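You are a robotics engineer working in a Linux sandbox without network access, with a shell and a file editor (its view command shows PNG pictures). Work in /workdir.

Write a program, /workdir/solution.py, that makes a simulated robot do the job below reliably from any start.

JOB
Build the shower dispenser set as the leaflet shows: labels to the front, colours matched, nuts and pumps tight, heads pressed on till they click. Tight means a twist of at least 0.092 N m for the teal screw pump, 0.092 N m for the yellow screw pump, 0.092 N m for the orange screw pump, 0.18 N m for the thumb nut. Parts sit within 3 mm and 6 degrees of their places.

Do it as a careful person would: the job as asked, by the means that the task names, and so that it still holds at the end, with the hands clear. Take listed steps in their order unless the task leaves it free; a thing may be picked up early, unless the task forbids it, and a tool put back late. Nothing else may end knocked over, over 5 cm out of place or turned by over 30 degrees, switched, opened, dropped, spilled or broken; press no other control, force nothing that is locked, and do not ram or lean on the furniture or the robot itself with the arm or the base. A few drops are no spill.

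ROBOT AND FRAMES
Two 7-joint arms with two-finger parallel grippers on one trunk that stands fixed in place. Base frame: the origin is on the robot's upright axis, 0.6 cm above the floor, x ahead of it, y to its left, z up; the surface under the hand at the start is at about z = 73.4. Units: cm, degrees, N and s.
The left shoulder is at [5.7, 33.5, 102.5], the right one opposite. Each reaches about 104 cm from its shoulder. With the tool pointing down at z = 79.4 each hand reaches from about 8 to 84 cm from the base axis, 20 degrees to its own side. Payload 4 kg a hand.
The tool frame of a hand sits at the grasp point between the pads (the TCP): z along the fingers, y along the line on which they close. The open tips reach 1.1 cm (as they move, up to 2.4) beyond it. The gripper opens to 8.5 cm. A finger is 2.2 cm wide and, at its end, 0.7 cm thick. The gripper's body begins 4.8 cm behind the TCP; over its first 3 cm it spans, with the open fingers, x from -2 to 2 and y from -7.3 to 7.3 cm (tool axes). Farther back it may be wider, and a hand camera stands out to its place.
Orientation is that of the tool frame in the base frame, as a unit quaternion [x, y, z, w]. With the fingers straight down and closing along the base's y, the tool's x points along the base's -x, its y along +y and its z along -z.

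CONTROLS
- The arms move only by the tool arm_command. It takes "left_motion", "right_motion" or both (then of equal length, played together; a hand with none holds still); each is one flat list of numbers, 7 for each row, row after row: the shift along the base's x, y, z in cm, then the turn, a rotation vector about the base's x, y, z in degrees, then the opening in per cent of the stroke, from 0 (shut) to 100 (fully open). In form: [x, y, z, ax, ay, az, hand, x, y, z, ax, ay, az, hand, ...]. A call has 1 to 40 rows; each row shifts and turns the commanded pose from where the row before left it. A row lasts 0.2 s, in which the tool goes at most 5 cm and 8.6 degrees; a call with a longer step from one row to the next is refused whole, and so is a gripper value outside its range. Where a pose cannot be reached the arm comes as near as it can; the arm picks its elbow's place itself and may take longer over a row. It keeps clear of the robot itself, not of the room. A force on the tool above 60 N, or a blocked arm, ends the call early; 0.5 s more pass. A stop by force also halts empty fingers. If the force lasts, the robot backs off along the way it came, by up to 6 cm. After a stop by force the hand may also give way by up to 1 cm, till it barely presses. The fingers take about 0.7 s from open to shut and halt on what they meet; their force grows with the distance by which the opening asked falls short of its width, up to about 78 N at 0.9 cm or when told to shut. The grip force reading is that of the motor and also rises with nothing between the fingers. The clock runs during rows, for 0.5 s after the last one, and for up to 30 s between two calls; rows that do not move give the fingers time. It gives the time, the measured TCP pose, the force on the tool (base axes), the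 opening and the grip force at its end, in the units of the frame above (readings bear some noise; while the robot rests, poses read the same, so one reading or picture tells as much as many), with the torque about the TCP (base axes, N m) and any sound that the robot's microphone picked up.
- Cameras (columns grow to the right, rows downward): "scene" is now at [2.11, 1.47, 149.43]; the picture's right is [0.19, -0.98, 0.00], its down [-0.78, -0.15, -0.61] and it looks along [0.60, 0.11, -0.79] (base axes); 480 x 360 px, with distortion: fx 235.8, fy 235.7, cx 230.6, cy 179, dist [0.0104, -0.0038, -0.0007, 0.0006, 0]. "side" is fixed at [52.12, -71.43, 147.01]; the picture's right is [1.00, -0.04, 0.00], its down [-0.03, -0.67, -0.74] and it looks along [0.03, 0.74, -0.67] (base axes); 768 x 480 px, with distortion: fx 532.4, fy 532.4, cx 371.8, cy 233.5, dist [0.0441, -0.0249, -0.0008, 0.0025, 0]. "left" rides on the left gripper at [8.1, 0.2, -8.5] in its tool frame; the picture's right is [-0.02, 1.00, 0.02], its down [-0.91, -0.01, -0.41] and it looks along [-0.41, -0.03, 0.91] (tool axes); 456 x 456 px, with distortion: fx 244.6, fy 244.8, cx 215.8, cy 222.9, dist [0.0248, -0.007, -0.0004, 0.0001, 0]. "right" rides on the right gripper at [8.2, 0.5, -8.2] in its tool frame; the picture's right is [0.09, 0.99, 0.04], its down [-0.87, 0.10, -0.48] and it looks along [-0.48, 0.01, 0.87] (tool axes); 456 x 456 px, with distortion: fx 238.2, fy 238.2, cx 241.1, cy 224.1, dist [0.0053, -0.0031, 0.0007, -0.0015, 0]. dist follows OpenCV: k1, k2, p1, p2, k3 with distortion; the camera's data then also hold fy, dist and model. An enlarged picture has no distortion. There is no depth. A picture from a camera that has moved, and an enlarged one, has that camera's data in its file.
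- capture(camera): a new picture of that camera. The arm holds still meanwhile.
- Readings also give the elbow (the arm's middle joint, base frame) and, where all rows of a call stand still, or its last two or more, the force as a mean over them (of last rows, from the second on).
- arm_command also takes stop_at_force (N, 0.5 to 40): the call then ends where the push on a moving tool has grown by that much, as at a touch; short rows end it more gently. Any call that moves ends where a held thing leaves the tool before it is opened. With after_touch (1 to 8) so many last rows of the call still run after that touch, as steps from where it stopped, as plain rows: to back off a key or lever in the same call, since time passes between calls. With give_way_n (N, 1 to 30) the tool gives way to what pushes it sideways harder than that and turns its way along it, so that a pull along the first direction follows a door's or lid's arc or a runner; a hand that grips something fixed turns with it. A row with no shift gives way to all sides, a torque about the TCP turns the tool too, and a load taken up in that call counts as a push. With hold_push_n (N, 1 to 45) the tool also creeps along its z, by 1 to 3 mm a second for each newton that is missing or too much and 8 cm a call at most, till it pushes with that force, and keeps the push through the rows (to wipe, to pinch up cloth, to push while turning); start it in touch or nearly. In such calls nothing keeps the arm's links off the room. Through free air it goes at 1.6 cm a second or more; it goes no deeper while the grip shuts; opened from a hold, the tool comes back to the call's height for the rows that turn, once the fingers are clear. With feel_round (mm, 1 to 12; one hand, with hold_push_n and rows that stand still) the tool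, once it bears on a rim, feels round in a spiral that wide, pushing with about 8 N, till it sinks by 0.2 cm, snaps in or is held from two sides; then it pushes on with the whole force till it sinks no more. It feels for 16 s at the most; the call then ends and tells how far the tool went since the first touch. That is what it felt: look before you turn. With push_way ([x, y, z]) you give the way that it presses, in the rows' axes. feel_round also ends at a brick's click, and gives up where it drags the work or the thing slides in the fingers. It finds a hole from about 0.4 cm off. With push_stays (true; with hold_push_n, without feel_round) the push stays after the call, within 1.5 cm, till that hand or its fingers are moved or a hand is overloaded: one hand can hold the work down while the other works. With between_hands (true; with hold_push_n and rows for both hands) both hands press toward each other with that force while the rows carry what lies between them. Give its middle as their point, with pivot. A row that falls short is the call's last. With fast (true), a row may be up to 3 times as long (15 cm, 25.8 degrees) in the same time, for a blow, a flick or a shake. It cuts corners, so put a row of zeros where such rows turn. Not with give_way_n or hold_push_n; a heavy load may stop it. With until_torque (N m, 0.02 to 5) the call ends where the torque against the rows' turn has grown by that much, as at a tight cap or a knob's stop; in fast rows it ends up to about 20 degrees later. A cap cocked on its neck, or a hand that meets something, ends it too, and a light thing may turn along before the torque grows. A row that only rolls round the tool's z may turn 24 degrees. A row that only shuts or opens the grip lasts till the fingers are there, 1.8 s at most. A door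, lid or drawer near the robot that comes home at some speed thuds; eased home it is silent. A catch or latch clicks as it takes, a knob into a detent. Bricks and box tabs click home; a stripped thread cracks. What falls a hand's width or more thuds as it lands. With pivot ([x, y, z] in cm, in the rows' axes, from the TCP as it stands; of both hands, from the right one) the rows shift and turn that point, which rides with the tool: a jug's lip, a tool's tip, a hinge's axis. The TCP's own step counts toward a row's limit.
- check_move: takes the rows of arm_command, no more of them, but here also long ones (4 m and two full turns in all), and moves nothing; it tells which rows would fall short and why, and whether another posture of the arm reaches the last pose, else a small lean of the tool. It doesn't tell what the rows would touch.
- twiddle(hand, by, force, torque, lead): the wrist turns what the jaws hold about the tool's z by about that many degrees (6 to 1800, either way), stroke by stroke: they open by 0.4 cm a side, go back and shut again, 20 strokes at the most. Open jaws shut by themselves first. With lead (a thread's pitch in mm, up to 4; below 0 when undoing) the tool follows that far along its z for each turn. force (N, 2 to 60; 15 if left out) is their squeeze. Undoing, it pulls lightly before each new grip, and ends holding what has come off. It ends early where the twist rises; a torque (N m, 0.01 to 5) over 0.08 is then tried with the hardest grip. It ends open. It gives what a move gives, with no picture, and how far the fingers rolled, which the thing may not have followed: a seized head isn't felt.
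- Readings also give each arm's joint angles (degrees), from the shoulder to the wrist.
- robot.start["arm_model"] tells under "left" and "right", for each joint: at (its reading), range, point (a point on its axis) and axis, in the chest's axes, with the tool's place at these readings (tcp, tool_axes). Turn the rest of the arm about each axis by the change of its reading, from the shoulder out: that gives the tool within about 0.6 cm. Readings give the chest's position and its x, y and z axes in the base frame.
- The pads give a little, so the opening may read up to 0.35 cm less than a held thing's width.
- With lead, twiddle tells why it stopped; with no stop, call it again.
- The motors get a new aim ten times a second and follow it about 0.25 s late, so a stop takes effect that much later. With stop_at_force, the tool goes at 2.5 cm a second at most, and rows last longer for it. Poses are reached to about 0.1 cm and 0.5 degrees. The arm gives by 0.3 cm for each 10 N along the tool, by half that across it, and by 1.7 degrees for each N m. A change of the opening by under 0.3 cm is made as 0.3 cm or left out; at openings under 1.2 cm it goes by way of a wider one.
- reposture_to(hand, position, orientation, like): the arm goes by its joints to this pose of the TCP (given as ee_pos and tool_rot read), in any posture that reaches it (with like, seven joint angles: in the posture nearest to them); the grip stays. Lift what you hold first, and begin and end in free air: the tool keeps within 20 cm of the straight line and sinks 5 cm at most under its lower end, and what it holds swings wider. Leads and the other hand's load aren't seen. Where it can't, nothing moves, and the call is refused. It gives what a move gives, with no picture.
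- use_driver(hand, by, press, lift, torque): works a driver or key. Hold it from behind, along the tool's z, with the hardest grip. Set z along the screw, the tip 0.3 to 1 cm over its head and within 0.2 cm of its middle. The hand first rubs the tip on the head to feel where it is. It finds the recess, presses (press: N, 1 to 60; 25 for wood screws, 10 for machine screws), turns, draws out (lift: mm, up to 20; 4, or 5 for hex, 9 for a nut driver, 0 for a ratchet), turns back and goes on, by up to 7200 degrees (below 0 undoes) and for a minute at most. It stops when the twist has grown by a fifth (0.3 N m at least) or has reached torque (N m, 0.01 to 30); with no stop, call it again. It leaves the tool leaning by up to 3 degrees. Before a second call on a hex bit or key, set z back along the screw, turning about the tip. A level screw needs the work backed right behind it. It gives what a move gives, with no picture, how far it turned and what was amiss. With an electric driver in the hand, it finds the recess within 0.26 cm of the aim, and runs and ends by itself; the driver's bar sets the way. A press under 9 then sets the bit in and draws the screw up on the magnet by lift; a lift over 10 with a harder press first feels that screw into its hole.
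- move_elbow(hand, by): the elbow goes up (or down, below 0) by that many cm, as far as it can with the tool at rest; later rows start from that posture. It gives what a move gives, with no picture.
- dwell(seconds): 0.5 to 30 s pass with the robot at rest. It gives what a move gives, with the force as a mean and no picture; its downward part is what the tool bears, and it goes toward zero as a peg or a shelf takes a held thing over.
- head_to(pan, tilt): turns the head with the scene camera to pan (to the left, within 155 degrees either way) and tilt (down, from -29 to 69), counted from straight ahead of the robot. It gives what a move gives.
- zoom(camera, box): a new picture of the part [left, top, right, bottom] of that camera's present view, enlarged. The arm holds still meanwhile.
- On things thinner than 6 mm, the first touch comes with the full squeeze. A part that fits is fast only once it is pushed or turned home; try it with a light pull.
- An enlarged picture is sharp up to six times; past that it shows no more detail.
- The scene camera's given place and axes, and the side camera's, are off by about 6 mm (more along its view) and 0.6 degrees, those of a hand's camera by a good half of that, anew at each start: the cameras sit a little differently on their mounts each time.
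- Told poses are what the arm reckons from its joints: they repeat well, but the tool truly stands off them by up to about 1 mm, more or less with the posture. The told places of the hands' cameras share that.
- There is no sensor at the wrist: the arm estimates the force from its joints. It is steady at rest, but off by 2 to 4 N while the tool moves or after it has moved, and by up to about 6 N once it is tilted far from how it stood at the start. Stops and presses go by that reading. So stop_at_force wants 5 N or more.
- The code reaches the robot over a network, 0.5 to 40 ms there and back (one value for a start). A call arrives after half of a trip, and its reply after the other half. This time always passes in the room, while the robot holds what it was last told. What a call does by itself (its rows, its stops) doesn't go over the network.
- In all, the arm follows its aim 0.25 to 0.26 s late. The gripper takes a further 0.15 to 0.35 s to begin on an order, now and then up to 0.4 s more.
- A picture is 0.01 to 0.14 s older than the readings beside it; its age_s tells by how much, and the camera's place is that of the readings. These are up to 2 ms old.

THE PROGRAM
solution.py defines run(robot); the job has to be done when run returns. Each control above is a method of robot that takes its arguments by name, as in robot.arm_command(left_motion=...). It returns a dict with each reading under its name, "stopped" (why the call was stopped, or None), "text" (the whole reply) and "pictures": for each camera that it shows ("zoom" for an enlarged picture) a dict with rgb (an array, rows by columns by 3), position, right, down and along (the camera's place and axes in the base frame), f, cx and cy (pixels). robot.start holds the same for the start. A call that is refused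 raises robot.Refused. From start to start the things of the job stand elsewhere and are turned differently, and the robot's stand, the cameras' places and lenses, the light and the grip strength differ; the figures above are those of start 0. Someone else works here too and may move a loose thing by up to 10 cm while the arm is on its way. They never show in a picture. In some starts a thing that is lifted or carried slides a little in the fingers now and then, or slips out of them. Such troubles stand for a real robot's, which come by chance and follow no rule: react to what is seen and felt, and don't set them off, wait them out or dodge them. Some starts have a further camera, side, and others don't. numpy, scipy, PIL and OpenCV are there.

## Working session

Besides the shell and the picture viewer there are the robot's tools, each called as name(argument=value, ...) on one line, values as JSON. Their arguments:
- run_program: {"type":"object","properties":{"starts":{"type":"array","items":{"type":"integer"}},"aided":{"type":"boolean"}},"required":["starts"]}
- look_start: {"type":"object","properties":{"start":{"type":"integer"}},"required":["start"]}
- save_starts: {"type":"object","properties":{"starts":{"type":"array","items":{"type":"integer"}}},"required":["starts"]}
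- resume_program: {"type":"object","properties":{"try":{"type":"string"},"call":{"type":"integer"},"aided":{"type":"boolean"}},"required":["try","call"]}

Start 0 reads:
t: 0.0
left_ee_pos: [47.63, 26.22, 100.38]
left_tool_rot: [0.0, 1.0, -0.001, 0.001]
left_contact_force: [0.0, 0.0, 0.0]
left_moment: [0.0, 0.0, 0.0]
left_grip_width: 8.51
left_gripper_force: 0.0
left_joint angles: [-32.6, 31.6, -66.0, 91.9, 29.6, 75.9, 142.4]
left_elbow: [23.69, 45.42, 138.62]
right_ee_pos: [44.05, -13.13, 109.55]
right_tool_rot: [0.0, 1.0, 0.0, 0.0]
right_contact_force: [0.0, 0.0, 0.0]
right_moment: [0.0, 0.0, 0.0]
right_grip_width: 8.51
right_gripper_force: 0.1
right_joint angles: [0.2, 20.4, -40.4, 77.4, 13.0, 86.9, 140.5]
right_elbow: [20.31, -33.6, 142.1]
chest position: [-0.02, -0.0, 102.48]
chest axes: [[1.0, 0.0, 0.0], [0.0, 1.0, 0.0], [0.0, 0.0, 1.0]]
head pan, tilt: [10.8, 52.2]
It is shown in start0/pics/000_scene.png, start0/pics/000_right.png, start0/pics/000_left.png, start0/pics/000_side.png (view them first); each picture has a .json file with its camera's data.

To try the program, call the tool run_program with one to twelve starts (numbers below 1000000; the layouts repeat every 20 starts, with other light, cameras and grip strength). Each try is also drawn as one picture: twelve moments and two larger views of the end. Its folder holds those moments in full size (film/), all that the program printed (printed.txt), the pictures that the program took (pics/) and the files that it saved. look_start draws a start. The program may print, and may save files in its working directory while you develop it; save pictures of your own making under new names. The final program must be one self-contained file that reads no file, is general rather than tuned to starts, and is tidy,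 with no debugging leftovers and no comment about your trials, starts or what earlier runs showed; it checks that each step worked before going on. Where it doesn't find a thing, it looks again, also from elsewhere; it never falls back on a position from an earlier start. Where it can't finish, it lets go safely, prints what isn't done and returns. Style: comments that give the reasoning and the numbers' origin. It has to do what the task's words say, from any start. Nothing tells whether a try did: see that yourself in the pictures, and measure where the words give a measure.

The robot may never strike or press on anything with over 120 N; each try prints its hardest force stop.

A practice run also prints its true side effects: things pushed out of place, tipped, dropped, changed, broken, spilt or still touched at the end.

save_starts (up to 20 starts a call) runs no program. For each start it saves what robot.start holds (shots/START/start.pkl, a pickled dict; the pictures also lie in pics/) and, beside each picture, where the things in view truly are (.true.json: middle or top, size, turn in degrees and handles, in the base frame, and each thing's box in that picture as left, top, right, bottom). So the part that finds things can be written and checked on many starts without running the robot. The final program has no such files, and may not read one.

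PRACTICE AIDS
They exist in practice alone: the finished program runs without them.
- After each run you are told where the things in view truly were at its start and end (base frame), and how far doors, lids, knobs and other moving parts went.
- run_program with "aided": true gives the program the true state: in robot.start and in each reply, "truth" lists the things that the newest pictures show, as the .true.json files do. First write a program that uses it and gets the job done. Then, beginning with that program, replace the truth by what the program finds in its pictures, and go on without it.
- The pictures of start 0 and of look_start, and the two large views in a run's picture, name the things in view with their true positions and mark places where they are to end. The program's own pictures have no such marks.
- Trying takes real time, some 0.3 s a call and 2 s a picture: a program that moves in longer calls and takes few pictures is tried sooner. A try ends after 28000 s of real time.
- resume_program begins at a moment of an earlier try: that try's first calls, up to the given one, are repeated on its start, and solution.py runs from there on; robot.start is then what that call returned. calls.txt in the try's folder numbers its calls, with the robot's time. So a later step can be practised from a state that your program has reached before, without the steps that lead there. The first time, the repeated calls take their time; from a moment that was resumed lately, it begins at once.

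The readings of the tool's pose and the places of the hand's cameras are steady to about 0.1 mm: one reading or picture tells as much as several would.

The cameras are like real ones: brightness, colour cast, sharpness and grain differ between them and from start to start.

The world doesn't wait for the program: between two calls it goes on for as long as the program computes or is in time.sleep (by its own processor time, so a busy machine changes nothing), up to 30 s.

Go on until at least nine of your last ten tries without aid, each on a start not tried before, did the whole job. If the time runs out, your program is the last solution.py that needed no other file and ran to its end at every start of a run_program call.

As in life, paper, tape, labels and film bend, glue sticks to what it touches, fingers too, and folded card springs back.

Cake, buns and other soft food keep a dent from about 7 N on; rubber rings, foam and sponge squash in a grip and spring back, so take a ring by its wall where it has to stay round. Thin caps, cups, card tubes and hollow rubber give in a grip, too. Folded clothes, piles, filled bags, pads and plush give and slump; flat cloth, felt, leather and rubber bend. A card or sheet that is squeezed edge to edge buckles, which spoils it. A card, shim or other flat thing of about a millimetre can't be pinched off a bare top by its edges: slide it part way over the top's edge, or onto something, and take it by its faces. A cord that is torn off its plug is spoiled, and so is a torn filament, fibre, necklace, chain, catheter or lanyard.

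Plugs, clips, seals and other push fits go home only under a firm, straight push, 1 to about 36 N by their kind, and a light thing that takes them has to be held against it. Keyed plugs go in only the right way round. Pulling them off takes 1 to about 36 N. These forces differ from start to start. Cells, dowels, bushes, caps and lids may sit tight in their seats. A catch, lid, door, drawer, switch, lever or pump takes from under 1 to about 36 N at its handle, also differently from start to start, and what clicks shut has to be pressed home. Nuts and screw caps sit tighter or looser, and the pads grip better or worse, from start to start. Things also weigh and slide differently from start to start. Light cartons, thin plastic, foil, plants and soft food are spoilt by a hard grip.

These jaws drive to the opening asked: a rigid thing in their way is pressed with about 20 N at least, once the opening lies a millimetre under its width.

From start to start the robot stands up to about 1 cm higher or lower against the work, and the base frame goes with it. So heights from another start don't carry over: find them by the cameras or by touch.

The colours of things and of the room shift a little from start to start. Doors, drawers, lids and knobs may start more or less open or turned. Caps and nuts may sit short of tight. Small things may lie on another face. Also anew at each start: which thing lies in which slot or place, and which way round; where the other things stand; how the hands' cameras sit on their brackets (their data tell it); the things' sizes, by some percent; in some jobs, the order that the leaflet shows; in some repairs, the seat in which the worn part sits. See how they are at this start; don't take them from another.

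```bash
cd /workdir; ls -laR . | head -50; cat start0/pics/*.json; nproc; python3 -c "import cv2, scipy, numpy; print(cv2.__version__, scipy.__version__, numpy.__version__)"; pip list 2>/dev/null
```

```text
.:
total 16
drwxr-xr-x  4 agent agent 4096 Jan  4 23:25 .
drwxr-xr-x 22 root  root  4096 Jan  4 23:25 ..
drwxr-xr-x  2 agent agent 4096 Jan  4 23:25 pics
drwxr-xr-x  3 agent agent 4096 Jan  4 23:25 start0

./pics:
total 8
drwxr-xr-x 2 agent agent 4096 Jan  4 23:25 .
drwxr-xr-x 4 agent agent 4096 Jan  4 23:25 ..

./start0:
total 12
drwxr-xr-x 3 agent agent 4096 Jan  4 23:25 .
drwxr-xr-x 4 agent agent 4096 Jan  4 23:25 ..
drwxr-xr-x 2 agent agent 4096 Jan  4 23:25 pics

./start0/pics:
total 1348
drwxr-xr-x 2 agent agent   4096 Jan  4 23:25 .
drwxr-xr-x 3 agent agent   4096 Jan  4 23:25 ..
-rw-r--r-- 1 agent agent    272 Jan  1  1970 000_left.json
-rw-r--r-- 1 agent agent 296619 Jan  1  1970 000_left.png
-rw-r--r-- 1 agent agent    277 Jan  1  1970 000_right.json
-rw-r--r-- 1 agent agent 283159 Jan  1  1970 000_right.png
-rw-r--r-- 1 agent agent    272 Jan  1  1970 000_scene.json
-rw-r--r-- 1 agent agent 274541 Jan  1  1970 000_scene.png
-rw-r--r-- 1 agent agent    274 Jan  1  1970 000_side.json
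-rw-r--r-- 1 agent agent 488142 Jan  1  1970 000_side.png
{"position": [39.5, 26.39, 108.87], "right": [0.0214, 0.9995, -0.0231], "down": [0.9096, -0.0099, 0.4155], "along": [0.415, -0.03, -0.9093], "f": 244.6, "cx": 215.8, "cy": 222.9, "fy": 244.8, "dist": [0.0248, -0.007, -0.0004, 0.0001, 0], "model": "radial", "age_s": 0.023}{"position": [35.71, -12.83, 117.73], "right": [-0.0924, 0.9949, -0.0401], "down": [0.8702, 0.1003, 0.4823], "along": [0.4839, 0.0097, -0.8751], "f": 238.2, "cx": 241.1, "cy": 224.1, "fy": 238.2, "dist": [0.0053, -0.0031, 0.0007, -0.0015, 0], "model": "radial", "age_s": 0.048}{"position": [2.11, 1.47, 149.43], "right": [0.1869, -0.9824, 0.0], "down": [-0.7763, -0.1477, -0.6128], "along": [0.602, 0.1145, -0.7903], "f": 235.8, "cx": 230.6, "cy": 179.0, "fy": 235.7, "dist": [0.0104, -0.0038, -0.0007, 0.0006, 0], "model": "radial", "age_s": 0.021}{"position": [52.12, -71.43, 147.01], "right": [0.9991, -0.0433, 0.0], "down": [-0.0292, -0.6734, -0.7387], "along": [0.032, 0.738, -0.6741], "f": 532.4, "cx": 371.8, "cy": 233.5, "fy": 532.4, "dist": [0.0441, -0.0249, -0.0008, 0.0025, 0], "model": "radial", "age_s": 0.044}2
4.12.0 1.16.1 2.3.5
```

View /workdir/start0/pics/000_scene.png

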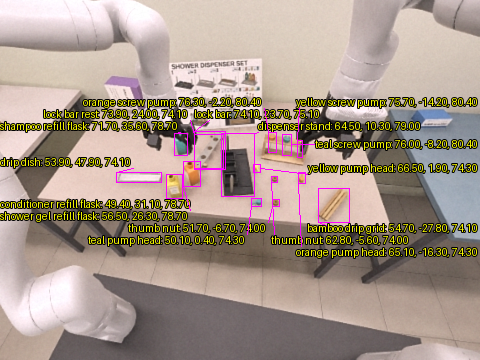

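View /workdir/start0/pics/000_right.png

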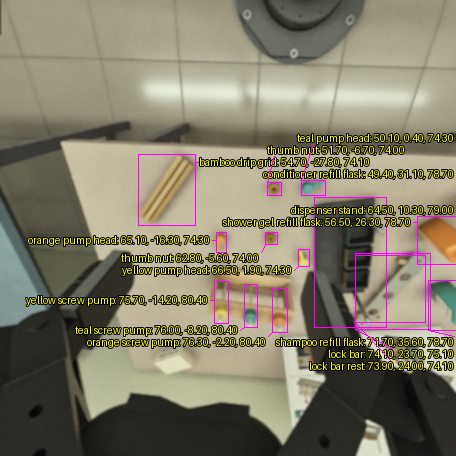

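View /workdir/start0/pics/000_left.png

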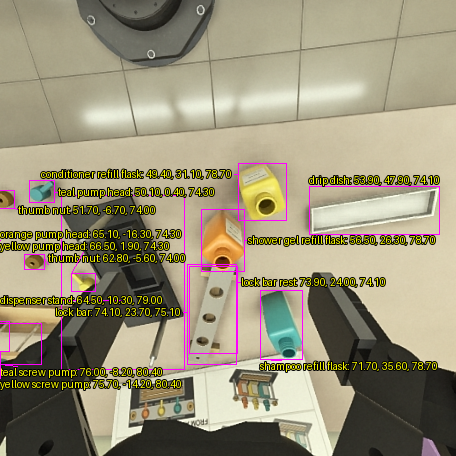

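View /workdir/start0/pics/000_side.png

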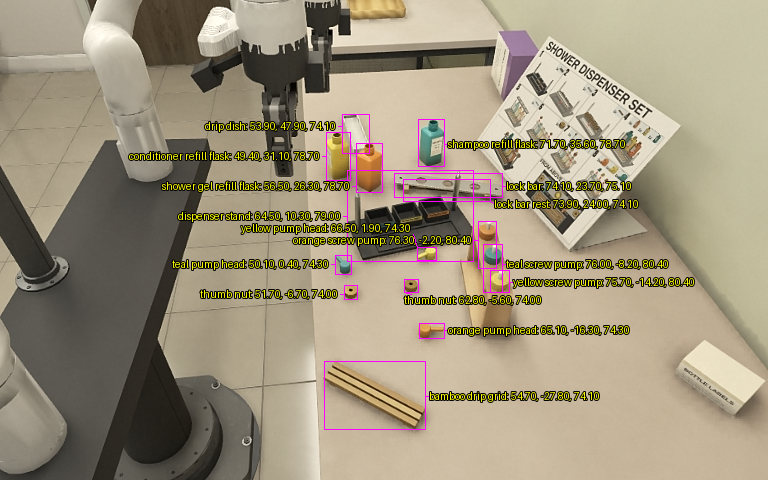

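save_starts(starts=[0,1,2,3,4,5,6,7,8,9,10,11,12,13,14,15,16,17,18,19])

```text
shots/0: start.pkl, pics/000_scene.true.json, pics/000_right.true.json, pics/000_left.true.json, pics/000_side.true.json
shots/1: start.pkl, pics/000_scene.true.json, pics/000_right.true.json, pics/000_left.true.json, pics/000_side.true.json
shots/2: start.pkl, pics/000_scene.true.json, pics/000_right.true.json, pics/000_left.true.json, pics/000_side.true.json
shots/3: start.pkl, pics/000_scene.true.json, pics/000_right.true.json, pics/000_left.true.json, pics/000_side.true.json
shots/4: start.pkl, pics/000_scene.true.json, pics/000_right.true.json, pics/000_left.true.json, pics/000_side.true.json
shots/5: start.pkl, pics/000_scene.true.json, pics/000_right.true.json, pics/000_left.true.json, pics/000_side.true.json
shots/6: start.pkl, pics/000_scene.true.json, pics/000_right.true.json, pics/000_left.true.json, pics/000_side.true.json
shots/7: start.pkl, pics/000_scene.true.json, pics/000_right.true.json, pics/000_left.true.json, pics/000_side.true.json
shots/8: start.pkl, pics/000_scene.true.json, pics/000_right.true.json, pics/000_left.true.json, pics/000_side.true.json
shots/9: start.pkl, pics/000_scene.true.json, pics/000_right.true.json, pics/000_left.true.json, pics/000_side.true.json
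shots/10: start.pkl, pics/000_scene.true.json, pics/000_right.true.json, pics/000_left.true.json, pics/000_side.true.json
shots/11: start.pkl, pics/000_scene.true.json, pics/000_right.true.json, pics/000_left.true.json, pics/000_side.true.json
shots/12: start.pkl, pics/000_scene.true.json, pics/000_right.true.json, pics/000_left.true.json, pics/000_side.true.json
shots/13: start.pkl, pics/000_scene.true.json, pics/000_right.true.json, pics/000_left.true.json, pics/000_side.true.json
shots/14: start.pkl, pics/000_scene.true.json, pics/000_right.true.json, pics/000_left.true.json, pics/000_side.true.json
shots/15: start.pkl, pics/000_scene.true.json, pics/000_right.true.json, pics/000_left.true.json, pics/000_side.true.json
shots/16: start.pkl, pics/000_scene.true.json, pics/000_right.true.json, pics/000_left.true.json, pics/000_side.true.json
shots/17: start.pkl, pics/000_scene.true.json, pics/000_right.true.json, pics/000_left.true.json, pics/000_side.true.json
shots/18: start.pkl, pics/000_scene.true.json, pics/000_right.true.json, pics/000_left.true.json, pics/000_side.true.json
shots/19: start.pkl, pics/000_scene.true.json, pics/000_right.true.json, pics/000_left.true.json, pics/000_side.true.json
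```

```bash
cd /workdir; ls; ls -R shots/0; cat shots/0/pics/*scene.true.json; python3 -m pip list 2>/dev/null; free -g
```

```text
pics
shots
start0
shots/0:
pics
start.pkl

shots/0/pics:
000_left.json
000_left.png
000_left.true.json
000_right.json
000_right.png
000_right.true.json
000_scene.json
000_scene.png
000_scene.true.json
000_side.json
000_side.png
000_side.true.json
{"time_s": 0.0, "things": [{"name": "dispenser stand", "centre": [64.5, 10.3, 79.0], "size": [24.4, 11.5, 11.2], "yaw": 15.0, "tilt": 0, "foot_top_z": [73.4, 84.6], "box": [221, 133, 254, 196]}, {"name": "shampoo refill flask", "centre": [71.7, 35.6, 78.7], "size": [4.3, 4.3, 10.5], "yaw": 25.0, "tilt": 0, "foot_top_z": [73.4, 83.9], "box": [174, 133, 187, 155]}, {"name": "conditioner refill flask", "centre": [49.4, 31.1, 78.7], "size": [4.3, 4.3, 10.5], "yaw": -68.0, "tilt": 0, "foot_top_z": [73.4, 83.9], "box": [166, 174, 182, 198]}, {"name": "shower gel refill flask", "centre": [56.5, 26.3, 78.7], "size": [4.3, 4.3, 10.5], "yaw": -134.0, "tilt": 0, "foot_top_z": [73.4, 83.9], "box": [183, 161, 200, 186]}, {"name": "lock bar", "centre": [74.1, 23.7, 75.1], "size": [23.9, 3.8, 0.5], "yaw": 166.0, "tilt": 0, "foot_top_z": [74.8, 75.3], "box": [194, 131, 225, 169]}, {"name": "drip dish", "centre": [53.9, 47.9, 74.1], "size": [16.9, 4.1, 1.3], "yaw": 100.0, "tilt": 0, "foot_top_z": [73.4, 74.7], "box": [116, 172, 161, 182]}, {"name": "bamboo drip grid", "centre": [54.7, -27.8, 74.1], "size": [16.2, 3.4, 1.3], "yaw": 147.0, "tilt": 0, "foot_top_z": [73.4, 74.7], "box": [318, 188, 349, 222]}, {"name": "thumb nut", "centre": [51.7, -6.7, 74.0], "size": [2.3, 2.2, 1.1], "yaw": -121.0, "tilt": 0, "foot_top_z": [73.4, 74.5], "box": [272, 199, 279, 206]}, {"name": "thumb nut", "centre": [62.8, -5.6, 74.0],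 "size": [2.3, 2.2, 1.1], "yaw": -135.0, "tilt": 0, "foot_top_z": [73.4, 74.5], "box": [271, 176, 277, 182]}, {"name": "teal screw pump", "centre": [76.0, -8.2, 80.4], "size": [2.8, 2.8, 11.5], "yaw": 136.0, "tilt": 0, "foot_top_z": [74.7, 86.2], "box": [282, 134, 291, 155]}, {"name": "yellow screw pump", "centre": [75.7, -14.2, 80.4], "size": [2.8, 2.8, 11.5], "yaw": -93.0, "tilt": 0, "foot_top_z": [74.7, 86.2], "box": [297, 140, 302, 157]}, {"name": "orange screw pump", "centre": [76.3, -2.2, 80.4], "size": [2.8, 2.8, 11.5], "yaw": -114.0, "tilt": 0, "foot_top_z": [74.7, 86.2], "box": [268, 132, 276, 152]}, {"name": "teal pump head", "centre": [50.1, 0.4, 74.3], "size": [2.1, 4.2, 1.8], "yaw": -147.0, "tilt": 0, "foot_top_z": [73.4, 75.2], "box": [251, 198, 261, 206]}, {"name": "yellow pump head", "centre": [66.5, 1.9, 74.3], "size": [2.1, 4.2, 1.8], "yaw": -61.0, "tilt": 0, "foot_top_z": [73.4, 75.2], "box": [253, 164, 260, 172]}, {"name": "orange pump head", "centre": [65.1, -16.3, 74.3], "size": [2.1, 4.2, 1.8], "yaw": 86.0, "tilt": 0, "foot_top_z": [73.4, 75.2], "box": [298, 172, 305, 183]}, {"name": "lock bar rest", "centre": [73.9, 24.0, 74.1], "size": [19.1, 6.0, 1.4], "yaw": 170.0, "tilt": 0, "foot_top_z": [73.4, 74.8], "box": [194, 134, 223, 168]}]}               total        used        free      shared  buff/cache   available
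Mem:               3           0           3           0           0           3
Swap:              0           0           0
```

```bash
cd /workdir; cat > tt.py <<'E'
import json,glob,pickle
import numpy as np
def truth(s):
    d={}
    for f in sorted(glob.glob(f'shots/{s}/pics/*.true.json')):
        for t in json.load(open(f))['things']:
            d[(t['name'],tuple(t['centre']))]=t
    return list(d.values())
if __name__=='__main__':
    st=pickle.load(open('shots/0/start.pkl','rb'))
    for k,v in st.items():
        if k=='pictures':
            for c,p in v.items(): print(c,{a:(b if a!='rgb' else b.shape) for a,b in p.items()})
        else: print(k,v)
    for s in range(20):
        st=pickle.load(open(f'shots/{s}/start.pkl','rb'))
        print('---',s,list(st['pictures']),st['left_ee_pos'],st['right_ee_pos'],st.get('head pan, tilt'))
        for t in truth(s): print('   ',t['name'],t['centre'],t['size'],t['yaw'],t['tilt'],t['foot_top_z'],{k:v for k,v in t.items() if k not in('name','centre','size','yaw','tilt','foot_top_z','box')} or '')
E
python3 tt.py | head -120
```

```text
stopped None
text t: 0.0
left_ee_pos: [47.63, 26.22, 100.38]
left_tool_rot: [0.0, 1.0, -0.001, 0.001]
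left_contact_force: [0.0, 0.0, 0.0]
left_moment: [0.0, 0.0, 0.0]
left_grip_width: 8.51
left_gripper_force: 0.0
left_joint angles: [-32.6, 31.6, -66.0, 91.9, 29.6, 75.9, 142.4]
left_elbow: [23.69, 45.42, 138.62]
right_ee_pos: [44.05, -13.13, 109.55]
right_tool_rot: [0.0, 1.0, 0.0, 0.0]
right_contact_force: [0.0, 0.0, 0.0]
right_moment: [0.0, 0.0, 0.0]
right_grip_width: 8.51
right_gripper_force: 0.1
right_joint angles: [0.2, 20.4, -40.4, 77.4, 13.0, 86.9, 140.5]
right_elbow: [20.31, -33.6, 142.1]
chest position: [-0.02, -0.0, 102.48]
chest axes: [[1.0, 0.0, 0.0], [0.0, 1.0, 0.0], [0.0, 0.0, 1.0]]
head pan, tilt: [10.8, 52.2]
t 0.0
left_ee_pos [47.63, 26.22, 100.38]
left_tool_rot [0.0, 1.0, -0.001, 0.001]
left_contact_force [0.0, 0.0, 0.0]
left_moment [0.0, 0.0, 0.0]
left_grip_width 8.51
left_gripper_force 0.0
left_joint angles [-32.6, 31.6, -66.0, 91.9, 29.6, 75.9, 142.4]
left_elbow [23.69, 45.42, 138.62]
right_ee_pos [44.05, -13.13, 109.55]
right_tool_rot [0.0, 1.0, 0.0, 0.0]
right_contact_force [0.0, 0.0, 0.0]
right_moment [0.0, 0.0, 0.0]
right_grip_width 8.51
right_gripper_force 0.1
right_joint angles [0.2, 20.4, -40.4, 77.4, 13.0, 86.9, 140.5]
right_elbow [20.31, -33.6, 142.1]
chest position [-0.02, -0.0, 102.48]
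chest axes [[1.0, 0.0, 0.0], [0.0, 1.0, 0.0], [0.0, 0.0, 1.0]]
head pan, tilt [10.8, 52.2]
scene {'position': array([  2.11,   1.47, 149.43]), 'right': array([ 0.1869, -0.9824,  0.    ]), 'down': array([-0.7763, -0.1477, -0.6128]), 'along': array([ 0.602 ,  0.1145, -0.7903]), 'f': 235.8, 'cx': 230.6, 'cy': 179.0, 'fy': 235.7, 'dist': array([ 0.0104, -0.0038, -0.0007,  0.0006,  0.    ]), 'model': 'radial', 'age_s': 0.021, 'rgb': (360, 480, 3)}
right {'position': array([ 35.71, -12.83, 117.73]), 'right': array([-0.0924,  0.9949, -0.0401]), 'down': array([0.8702, 0.1003, 0.4823]), 'along': array([ 0.4839,  0.0097, -0.8751]), 'f': 238.2, 'cx': 241.1, 'cy': 224.1, 'fy': 238.2, 'dist': array([ 0.0053, -0.0031,  0.0007, -0.0015,  0.    ]), 'model': 'radial', 'age_s': 0.048, 'rgb': (456, 456, 3)}
left {'position': array([ 39.5 ,  26.39, 108.87]), 'right': array([ 0.0214,  0.9995, -0.0231]), 'down': array([ 0.9096, -0.0099,  0.4155]), 'along': array([ 0.415 , -0.03  , -0.9093]), 'f': 244.6, 'cx': 215.8, 'cy': 222.9, 'fy': 244.8, 'dist': array([ 0.0248, -0.007 , -0.0004,  0.0001,  0.    ]), 'model': 'radial', 'age_s': 0.023, 'rgb': (456, 456, 3)}
side {'position': array([ 52.12, -71.43, 147.01]), 'right': array([ 0.9991, -0.0433,  0.    ]), 'down': array([-0.0292, -0.6734, -0.7387]), 'along': array([ 0.032 ,  0.738 , -0.6741]), 'f': 532.4, 'cx': 371.8, 'cy': 233.5, 'fy': 532.4, 'dist': array([ 0.0441, -0.0249, -0.0008,  0.0025,  0.    ]), 'model': 'radial', 'age_s': 0.044, 'rgb': (480, 768, 3)}
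arm_model {'left': {'at': [-32.57, 31.65, -66.01, 91.87, 29.62, 75.94, 142.36], 'range': [[-175.0, 175.0], [-126.0, 126.0], [-175.0, 175.0], [2.0, 145.0], [-175.0, 175.0], [-117.0, 117.0], [-175.0, 175.0]], 'point': [[6.0, 33.0, -12.84], [5.71, 33.45, 0.0], [14.67, 39.93, 17.91], [23.69, 45.39, 36.13], [39.44, 32.55, 31.41], [47.57, 26.26, 28.86], [47.59, 26.23, 12.11]], 'axis': [[0.0, 0.0, -1.0], [-0.5383, 0.8427, 0.0], [0.4422, 0.2824, 0.8513], [0.4366, 0.7613, -0.4794], [0.7687, -0.5926, -0.241], [0.6106, 0.7919, 0.0004], [0.0019, -0.001, -1.0]], 'slides': [False, False, False, False, False, False, False], 'tcp': [47.62, 26.22, -2.09], 'tool_axes': [[-1.0, -0.0001, -0.0019], [-0.0001, 1.0, -0.001], [0.0019, -0.001, -1.0]]}, 'right': {'at': [0.21, 20.37, -40.4, 77.42, 13.03, 86.86, 140.5], 'range': [[-175.0, 175.0], [-126.0, 126.0], [-175.0, 175.0], [2.0, 145.0], [-175.0, 175.0], [-117.0, 117.0], [-175.0, 175.0]], 'point': [[6.0, -33.0, -12.84], [6.0, -33.54, 0.0], [13.33, -34.15, 19.72], [20.26, -33.64, 39.59], [35.92, -19.91, 38.6], [44.07, -13.16, 38.02], [44.06, -13.14, 21.27]], 'axis': [[0.0, 0.0, 1.0], [-0.0037, 1.0, 0.0], [-0.348, -0.0013, -0.9375], [-0.6104, 0.7593, 0.2256], [-0.7702, -0.6354, 0.0545], [-0.6363, 0.7714, 0.0004], [0.0001, -0.0005, 1.0]], 'slides': [False, False, False, False, False, False, False], 'tcp': [44.06, -13.14, 7.07], 'tool_axes': [[-1.0, -0.0004, 0.0001], [-0.0004, 1.0, 0.0005], [-0.0001, 0.0005, -1.0]]}}
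--- 0 ['scene', 'right', 'left', 'side'] [47.63, 26.22, 100.38] [44.05, -13.13, 109.55] [10.8, 52.2]
    dispenser stand [64.5, 10.3, 79.0] [24.4, 11.5, 11.2] 15.0 0 [73.4, 84.6] 
    shampoo refill flask [71.7, 35.6, 78.7] [4.3, 4.3, 10.5] 25.0 0 [73.4, 83.9] 
    conditioner refill flask [49.4, 31.1, 78.7] [4.3, 4.3, 10.5] -68.0 0 [73.4, 83.9] 
    shower gel refill flask [56.5, 26.3, 78.7] [4.3, 4.3, 10.5] -134.0 0 [73.4, 83.9] 
    lock bar [74.1, 23.7, 75.1] [23.9, 3.8, 0.5] 166.0 0 [74.8, 75.3] 
    drip dish [53.9, 47.9, 74.1] [16.9, 4.1, 1.3] 100.0 0 [73.4, 74.7] 
    bamboo drip grid [54.7, -27.8, 74.1] [16.2, 3.4, 1.3] 147.0 0 [73.4, 74.7] 
    thumb nut [51.7, -6.7, 74.0] [2.3, 2.2, 1.1] -121.0 0 [73.4, 74.5] 
    thumb nut [62.8, -5.6, 74.0] [2.3, 2.2, 1.1] -135.0 0 [73.4, 74.5] 
    teal screw pump [76.0, -8.2, 80.4] [2.8, 2.8, 11.5] 136.0 0 [74.7, 86.2] 
    yellow screw pump [75.7, -14.2, 80.4] [2.8, 2.8, 11.5] -93.0 0 [74.7, 86.2] 
    orange screw pump [76.3, -2.2, 80.4] [2.8, 2.8, 11.5] -114.0 0 [74.7, 86.2] 
    teal pump head [50.1, 0.4, 74.3] [2.1, 4.2, 1.8] -147.0 0 [73.4, 75.2] 
    yellow pump head [66.5, 1.9, 74.3] [2.1, 4.2, 1.8] -61.0 0 [73.4, 75.2] 
    orange pump head [65.1, -16.3, 74.3] [2.1, 4.2, 1.8] 86.0 0 [73.4, 75.2] 
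    lock bar rest [73.9, 24.0, 74.1] [19.1, 6.0, 1.4] 170.0 0 [73.4, 74.8] 
--- 1 ['scene', 'right', 'left', 'side'] [44.1, 13.04, 106.08] [50.91, -29.41, 103.06] [16.0, 62.7]
    dispenser stand [49.0, 5.4, 79.3] [26.5, 12.5, 12.1] 8.0 0 [73.2, 85.3] 
    shampoo refill flask [30.9, 37.6, 78.9] [4.7, 4.7, 11.4] -152.0 0 [73.2, 84.6] 
    conditioner refill flask [28.2, 5.9, 78.9] [4.7, 4.7, 11.4] 53.0 0 [73.2, 84.6] 
    shower gel refill flask [70.6, 42.3, 78.9] [4.7, 4.7, 11.4] 24.0 0 [73.2, 84.6] 
    lock bar [40.3, 41.0, 74.3] [25.9, 4.1, 0.5] -59.0 4 [73.2, 75.4] 
    drip dish [41.2, 20.6, 73.9] [18.4, 4.5, 1.4] -179.0 0 [73.2, 74.6] 
    bamboo drip grid [31.0, -12.9, 73.9] [17.6, 3.7, 1.4] 88.0 0 [73.2, 74.6] 
    thumb nut [45.8, -15.7, 73.8] [2.6, 2.4, 1.2] -103.0 0 [73.2, 74.4] 
    thumb nut [38.4, -24.3, 73.8] [2.6, 2.4, 1.2] 107.0 0 [73.2, 74.4] 
    teal screw pump [59.2, -28.8, 80.9] [3.0, 3.0, 12.5] -79.0 0 [74.6, 87.1] 
    yellow screw pump [56.8, -22.7, 80.9] [3.0, 3.0, 12.5] -179.0 0 [74.6, 87.1] 
    orange screw pump [54.4, -16.7, 80.9] [3.0, 3.0, 12.5] -104.0 0 [74.6, 87.1] 
    teal pump head [48.0, -24.6, 74.2] [2.2, 4.6, 1.9] -125.0 0 [73.2, 75.1] 
    yellow pump head [39.7, -6.9, 74.2] [2.2, 4.6, 1.9] -70.0 0 [73.2, 75.1] 
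    orange pump head [37.1, -15.9, 74.2] [2.2, 4.6, 1.9] 52.0 0 [73.2, 75.1] 
    pump rack [56.8, -22.7, 78.4] [19.4, 7.1, 10.4] -68.0 0 [73.2, 83.6] 
--- 2 ['scene', 'right', 'left', 'side'] [41.47, 19.93, 110.82] [44.72, -10.74, 111.0] [1.3, 59.4]
    dispenser stand [54.9, 2.4, 80.1] [25.1, 11.8, 11.5] 82.0 0 [74.3, 85.8] 
    shampoo refill flask [72.8, 27.1, 79.7] [4.4, 4.4, 10.8] -34.0 0 [74.3, 85.2] 
    conditioner refill flask [71.6, 43.1, 79.7] [4.4, 4.4, 10.8] -1.0 0 [74.3, 85.2] 
    shower gel refill flask [41.0, 42.8, 79.7] [4.4, 4.4, 10.8] -102.0 0 [74.3, 85.2] 
    lock bar [34.1, 21.9, 76.1] [24.5, 3.9, 0.5] 86.0 0 [75.8, 76.3] 
    drip dish [38.9, -3.2, 75.0] [17.4, 4.3, 1.4] -104.0 0 [74.3, 75.7] 
    bamboo drip grid [43.7, 25.0, 75.0] [16.6, 3.5, 1.4] 108.0 0 [74.3, 75.7] 
    thumb nut [37.0, -17.8, 74.9] [2.4, 2.3, 1.2] -96.0 0 [74.3, 75.5] 
    thumb nut [35.6, -26.0, 74.9] [2.4, 2.3, 1.2] -122.0 0 [74.3, 75.5] 
    teal screw pump [60.6, -20.1, 81.6] [2.9, 2.9, 11.8] 39.0 0 [75.7, 87.5] 
    yellow screw pump [65.2, -31.6, 81.6] [2.9, 2.9, 11.8] 5.0 0 [75.7, 87.5] 
    orange screw pump [62.9, -25.8, 81.6] [2.9, 2.9, 11.8] 146.0 0 [75.7, 87.5] 
    teal pump head [51.3, -32.6, 75.3] [2.1, 4.3, 1.8] -56.0 0 [74.3, 76.2] 
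    yellow pump head [50.5, -15.6, 75.3] [2.1, 4.3, 1.8] -42.0 0 [74.3, 76.2] 
    orange pump head [51.0, -22.5, 75.3] [2.1, 4.3, 1.8] -117.0 0 [74.3, 76.2] 
    lock bar rest [34.5, 21.4, 75.1] [17.9, 5.6, 1.5] 98.0 0 [74.3, 75.8] 
--- 3 ['scene', 'right', 'left', 'side'] [44.75, 10.57, 112.09] [51.76, -40.94, 104.12] [-4.3, 55.5]
    dispenser stand [57.5, -5.4, 80.5] [25.3, 11.9, 11.6] -64.0 0 [74.7, 86.3] 
    shampoo refill flask [59.4, 19.7, 80.2] [4.5, 4.5, 10.9] 67.0 0 [74.7, 85.6] 
    conditioner refill flask [65.9, 17.5, 80.2] [4.5, 4.5, 10.9] -103.0 0 [74.7, 85.6] 
    shower gel refill flask [64.2, 33.7, 80.2] [4.5, 4.5, 10.9] 73.0 0 [74.7, 85.6] 
    lock bar [50.8, 23.1, 76.3] [24.7, 3.9, 0.5] -94.0 0 [76.1, 76.6] 
    drip dish [39.9, 15.4, 75.4] [17.5, 4.3, 1.4] 112.0 0 [74.7, 76.1] 
    bamboo drip grid [41.2, -8.3, 75.4] [16.7, 3.5, 1.4] 71.0 0 [74.7, 76.1] 
    thumb nut [37.9, -29.9, 75.3] [2.4, 2.3, 1.2] -43.0 0 [74.7, 75.9] 
    thumb nut [49.8, -23.6, 75.3] [2.4, 2.3, 1.2] -108.0 0 [74.7, 75.9] 
    teal screw pump [62.1, -36.9, 82.0] [2.9, 2.9, 11.9] -172.0 0 [76.1, 88.0] 
    yellow screw pump [60.4, -42.8, 82.0] [2.9, 2.9, 11.9] 95.0 0 [76.1, 88.0] 
    orange screw pump [63.9, -30.9, 82.0] [2.9, 2.9, 11.9] -81.0 0 [76.1, 88.0] 
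    teal pump head [39.9, -39.7, 75.7] [2.1, 4.4, 1.8] -167.0 0 [74.7, 76.6] 
    yellow pump head [49.0, -42.9, 75.7] [2.1, 4.4, 1.8] -38.0 0 [74.7, 76.6] 
    orange pump head [44.8, -21.4, 75.7] [2.1, 4.4, 1.8] 84.0 0 [74.7, 76.6] 
    pump rack [62.1, -36.9, 79.7] [18.5, 6.8, 9.9] -106.0 0 [74.7, 84.7] 
--- 4 ['scene', 'right', 'left', 'side'] [48.2, 25.16, 102.55] [52.39, -14.54, 103.06] [16.1, 54.0]
    dispenser stand [61.1, 13.1, 80.5] [26.7, 12.5, 12.2] 163.0 0 [74.4, 86.6] 
    shampoo refill flask [64.9, 52.9, 80.1] [4.7, 4.7, 11.5] 68.0 0 [74.4, 85.9] 
    conditioner refill flask [36.8, 36.2, 80.1] [4.7, 4.7, 11.5] 17.0 0 [74.4, 85.9] 
    shower gel refill flask [65.6, 33.9, 80.1] [4.7, 4.7, 11.5] -56.0 0 [74.4, 85.9] 
    lock bar [46.6, 44.5, 76.0] [26.1, 4.1, 0.5] -76.0 0 [75.7, 76.2] Traceback (most recent call last):
  File "/workdir/tt.py", line 17, in <module>
    print('---',s,list(st['pictures']),st['left_ee_pos'],st['right_ee_pos'],st.get('head pan, tilt'))
    ~~~~~^^^^^^^^^^^^^^^^^^^^^^^^^^^^^^^^^^^^^^^^^^^^^^^^^^^^^^^^^^^^^^^^^^^^^^^^^^^^^^^^^^^^^^^^^^^^
BrokenPipeError: [Errno 32] Broken pipe
```

```bash
cd /workdir; python3 -c "
from PIL import Image
W=Image.new('RGB',(4*480,3*360))
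for s in range(12):
    W.paste(Image.open(f'shots/{s}/pics/000_scene.png').crop((80,40,400,280)).resize((480,360),Image.LANCZOS),((s%4)*480,(s//4)*360))
W.save('pics/all_scene.png')
"
```

```text
(no output)
```

View /workdir/pics/all_scene.png

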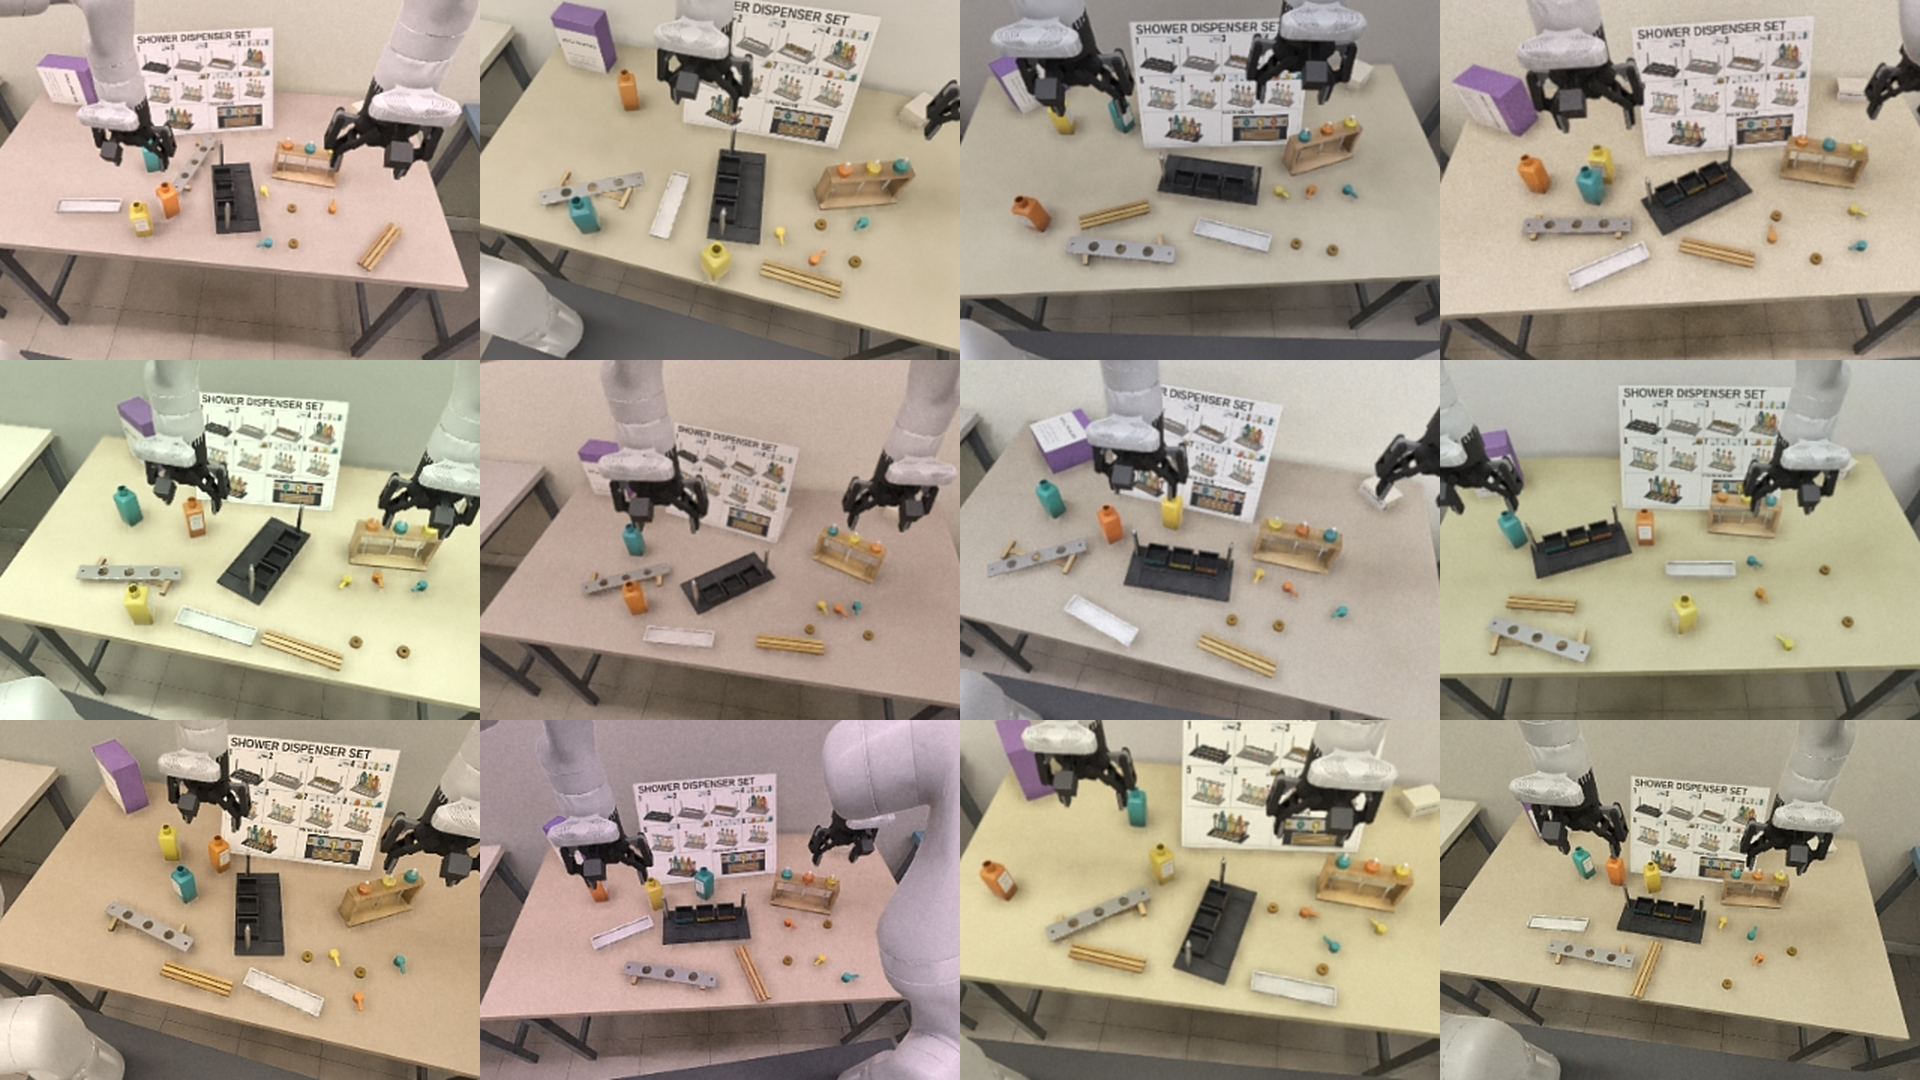

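```bash
cd /workdir; cat > t2.py <<'E'
from tt import *
import cv2
ab={'dispenser stand':'S','shampoo refill flask':'Ft','conditioner refill flask':'Fy','shower gel refill flask':'Fo','lock bar':'B','drip dish':'D','bamboo drip grid':'G','thumb nut':'N'}
W=np.full((4*400,5*400,3),255,np.uint8)
names=set()
for s in range(20):
    T=truth(s)
    st=pickle.load(open(f'shots/{s}/start.pkl','rb'))
    S=[t for t in T if t['name']=='dispenser stand'][0]
    print(s,'side' in st['pictures'],S['centre'],S['size'],S['yaw'],S['foot_top_z'],[(t['name'],t['tilt']) for t in T if t['tilt']], len(T))
    im=np.full((400,400,3),255,np.uint8)
    def P(x,y): return (int(200-y*2.8),int(380-x*2.8))
    cv2.circle(im,P(0,0),4,(0,0,0),-1)
    cv2.circle(im,P(5.7,33.5),4,(0,0,0),-1);cv2.circle(im,P(5.7,-33.5),4,(0,0,0),-1)
    for t in T:
        names.add(t['name'])
        a=np.radians(t['yaw']);u=np.array([np.cos(a),np.sin(a)]);v=np.array([-u[1],u[0]]);c=np.array(t['centre'][:2])
        pts=[P(*(c+u*t['size'][0]/2*i+v*t['size'][1]/2*j)) for i,j in((1,1),(1,-1),(-1,-1),(-1,1))]
        n=t['name']
        col=(160,160,0) if 'teal' in n or 'shampoo' in n else (0,200,220) if 'yellow' in n or 'condit' in n else (0,110,255) if 'orange' in n or 'gel' in n else (0,0,0)
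        cv2.polylines(im,[np.array(pts)],True,col,1,cv2.LINE_AA)
        cv2.line(im,P(*c),P(*(c-v*t['size'][1]/2)),(0,0,255),1)
    cv2.putText(im,str(s),(10,30),0,1,(0,0,0))
    cv2.rectangle(im,(0,0),(399,399),(100,100,100))
    W[s//5*400:s//5*400+400,s%5*400:s%5*400+400]=im
cv2.imwrite('pics/layouts.png',W)
print(names)
E
python3 t2.py
cat > solution.py <<'E'
import numpy as np
from PIL import Image
def run(robot):
    r=robot.arm_command(left_motion=[-1,4,1,0,0,0,100]*6,right_motion=[-1,-4,1,0,0,0,100]*6)
    print(r['text']); print(r.keys(), list(r['pictures']))
    r=robot.capture(camera='scene')
    print(r['text'], r.keys())
    for b in ([165,55,265,135],[168,62,216,98],[214,62,262,98],[168,96,216,132],[214,96,262,132]):
        r=robot.zoom(camera='scene',box=b)
        p=r['pictures']['zoom']
        print(r['text'],{k:(v if k!='rgb' else v.shape) for k,v in p.items()})
    for b in ([470,30,690,250],[490,40,590,140],[570,80,670,180],[470,110,570,210],[530,150,630,250]):
        r=robot.zoom(camera='side',box=b)
E
```

```text
0 True [64.5, 10.3, 79.0] [24.4, 11.5, 11.2] 15.0 [73.4, 84.6] [] 16
1 True [49.0, 5.4, 79.3] [26.5, 12.5, 12.1] 8.0 [73.2, 85.3] [('lock bar', 4)] 16
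2 True [54.9, 2.4, 80.1] [25.1, 11.8, 11.5] 82.0 [74.3, 85.8] [] 16
3 True [57.5, -5.4, 80.5] [25.3, 11.9, 11.6] -64.0 [74.7, 86.3] [] 16
4 True [61.1, 13.1, 80.5] [26.7, 12.5, 12.2] 163.0 [74.4, 86.6] [] 16
5 True [59.3, 7.0, 79.9] [24.7, 11.6, 11.3] 123.0 [74.3, 85.6] [] 16
6 True [48.2, 9.2, 79.6] [25.9, 12.1, 11.8] -91.0 [73.7, 85.5] [('lock bar', 4)] 16
7 True [65.5, 22.4, 79.3] [24.3, 11.4, 11.1] -71.0 [73.7, 84.8] [] 16
8 True [50.5, 12.8, 80.7] [24.8, 11.6, 11.3] 16.0 [75.0, 86.3] [] 16
9 True [57.2, -4.6, 80.0] [26.8, 12.6, 12.2] -93.0 [73.8, 86.1] [] 16
10 True [45.1, -1.3, 78.9] [24.5, 11.5, 11.2] -15.0 [73.3, 84.5] [] 16
11 True [51.2, 12.7, 79.7] [25.2, 11.8, 11.5] -93.0 [73.9, 85.5] [] 16
12 True [61.6, 7.6, 80.1] [24.3, 11.4, 11.1] -93.0 [74.6, 85.7] [] 16
13 True [49.7, 5.4, 80.8] [27.0, 12.6, 12.3] -101.0 [74.6, 86.9] [] 16
14 True [46.8, 5.0, 80.2] [26.7, 12.5, 12.2] -99.0 [74.1, 86.3] [] 16
15 True [52.5, 21.1, 78.8] [25.1, 11.8, 11.5] -70.0 [73.1, 84.6] [] 16
16 True [53.6, 0.0, 80.3] [24.8, 11.6, 11.3] 7.0 [74.6, 86.0] [] 16
17 True [61.5, 3.5, 80.9] [26.8, 12.6, 12.3] 179.0 [74.8, 87.0] [] 16
18 True [60.8, 22.6, 79.9] [26.4, 12.4, 12.1] -7.0 [73.9, 86.0] [] 16
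19 True [59.2, 13.7, 79.9] [26.5, 12.4, 12.1] 87.0 [73.9, 85.9] [] 16
{'shower gel refill flask', 'yellow pump head', 'teal screw pump', 'lock bar', 'drip dish', 'shampoo refill flask', 'thumb nut', 'dispenser stand', 'bamboo drip grid', 'lock bar rest', 'pump rack', 'orange screw pump', 'orange pump head', 'conditioner refill flask', 'yellow screw pump', 'teal pump head'}
```

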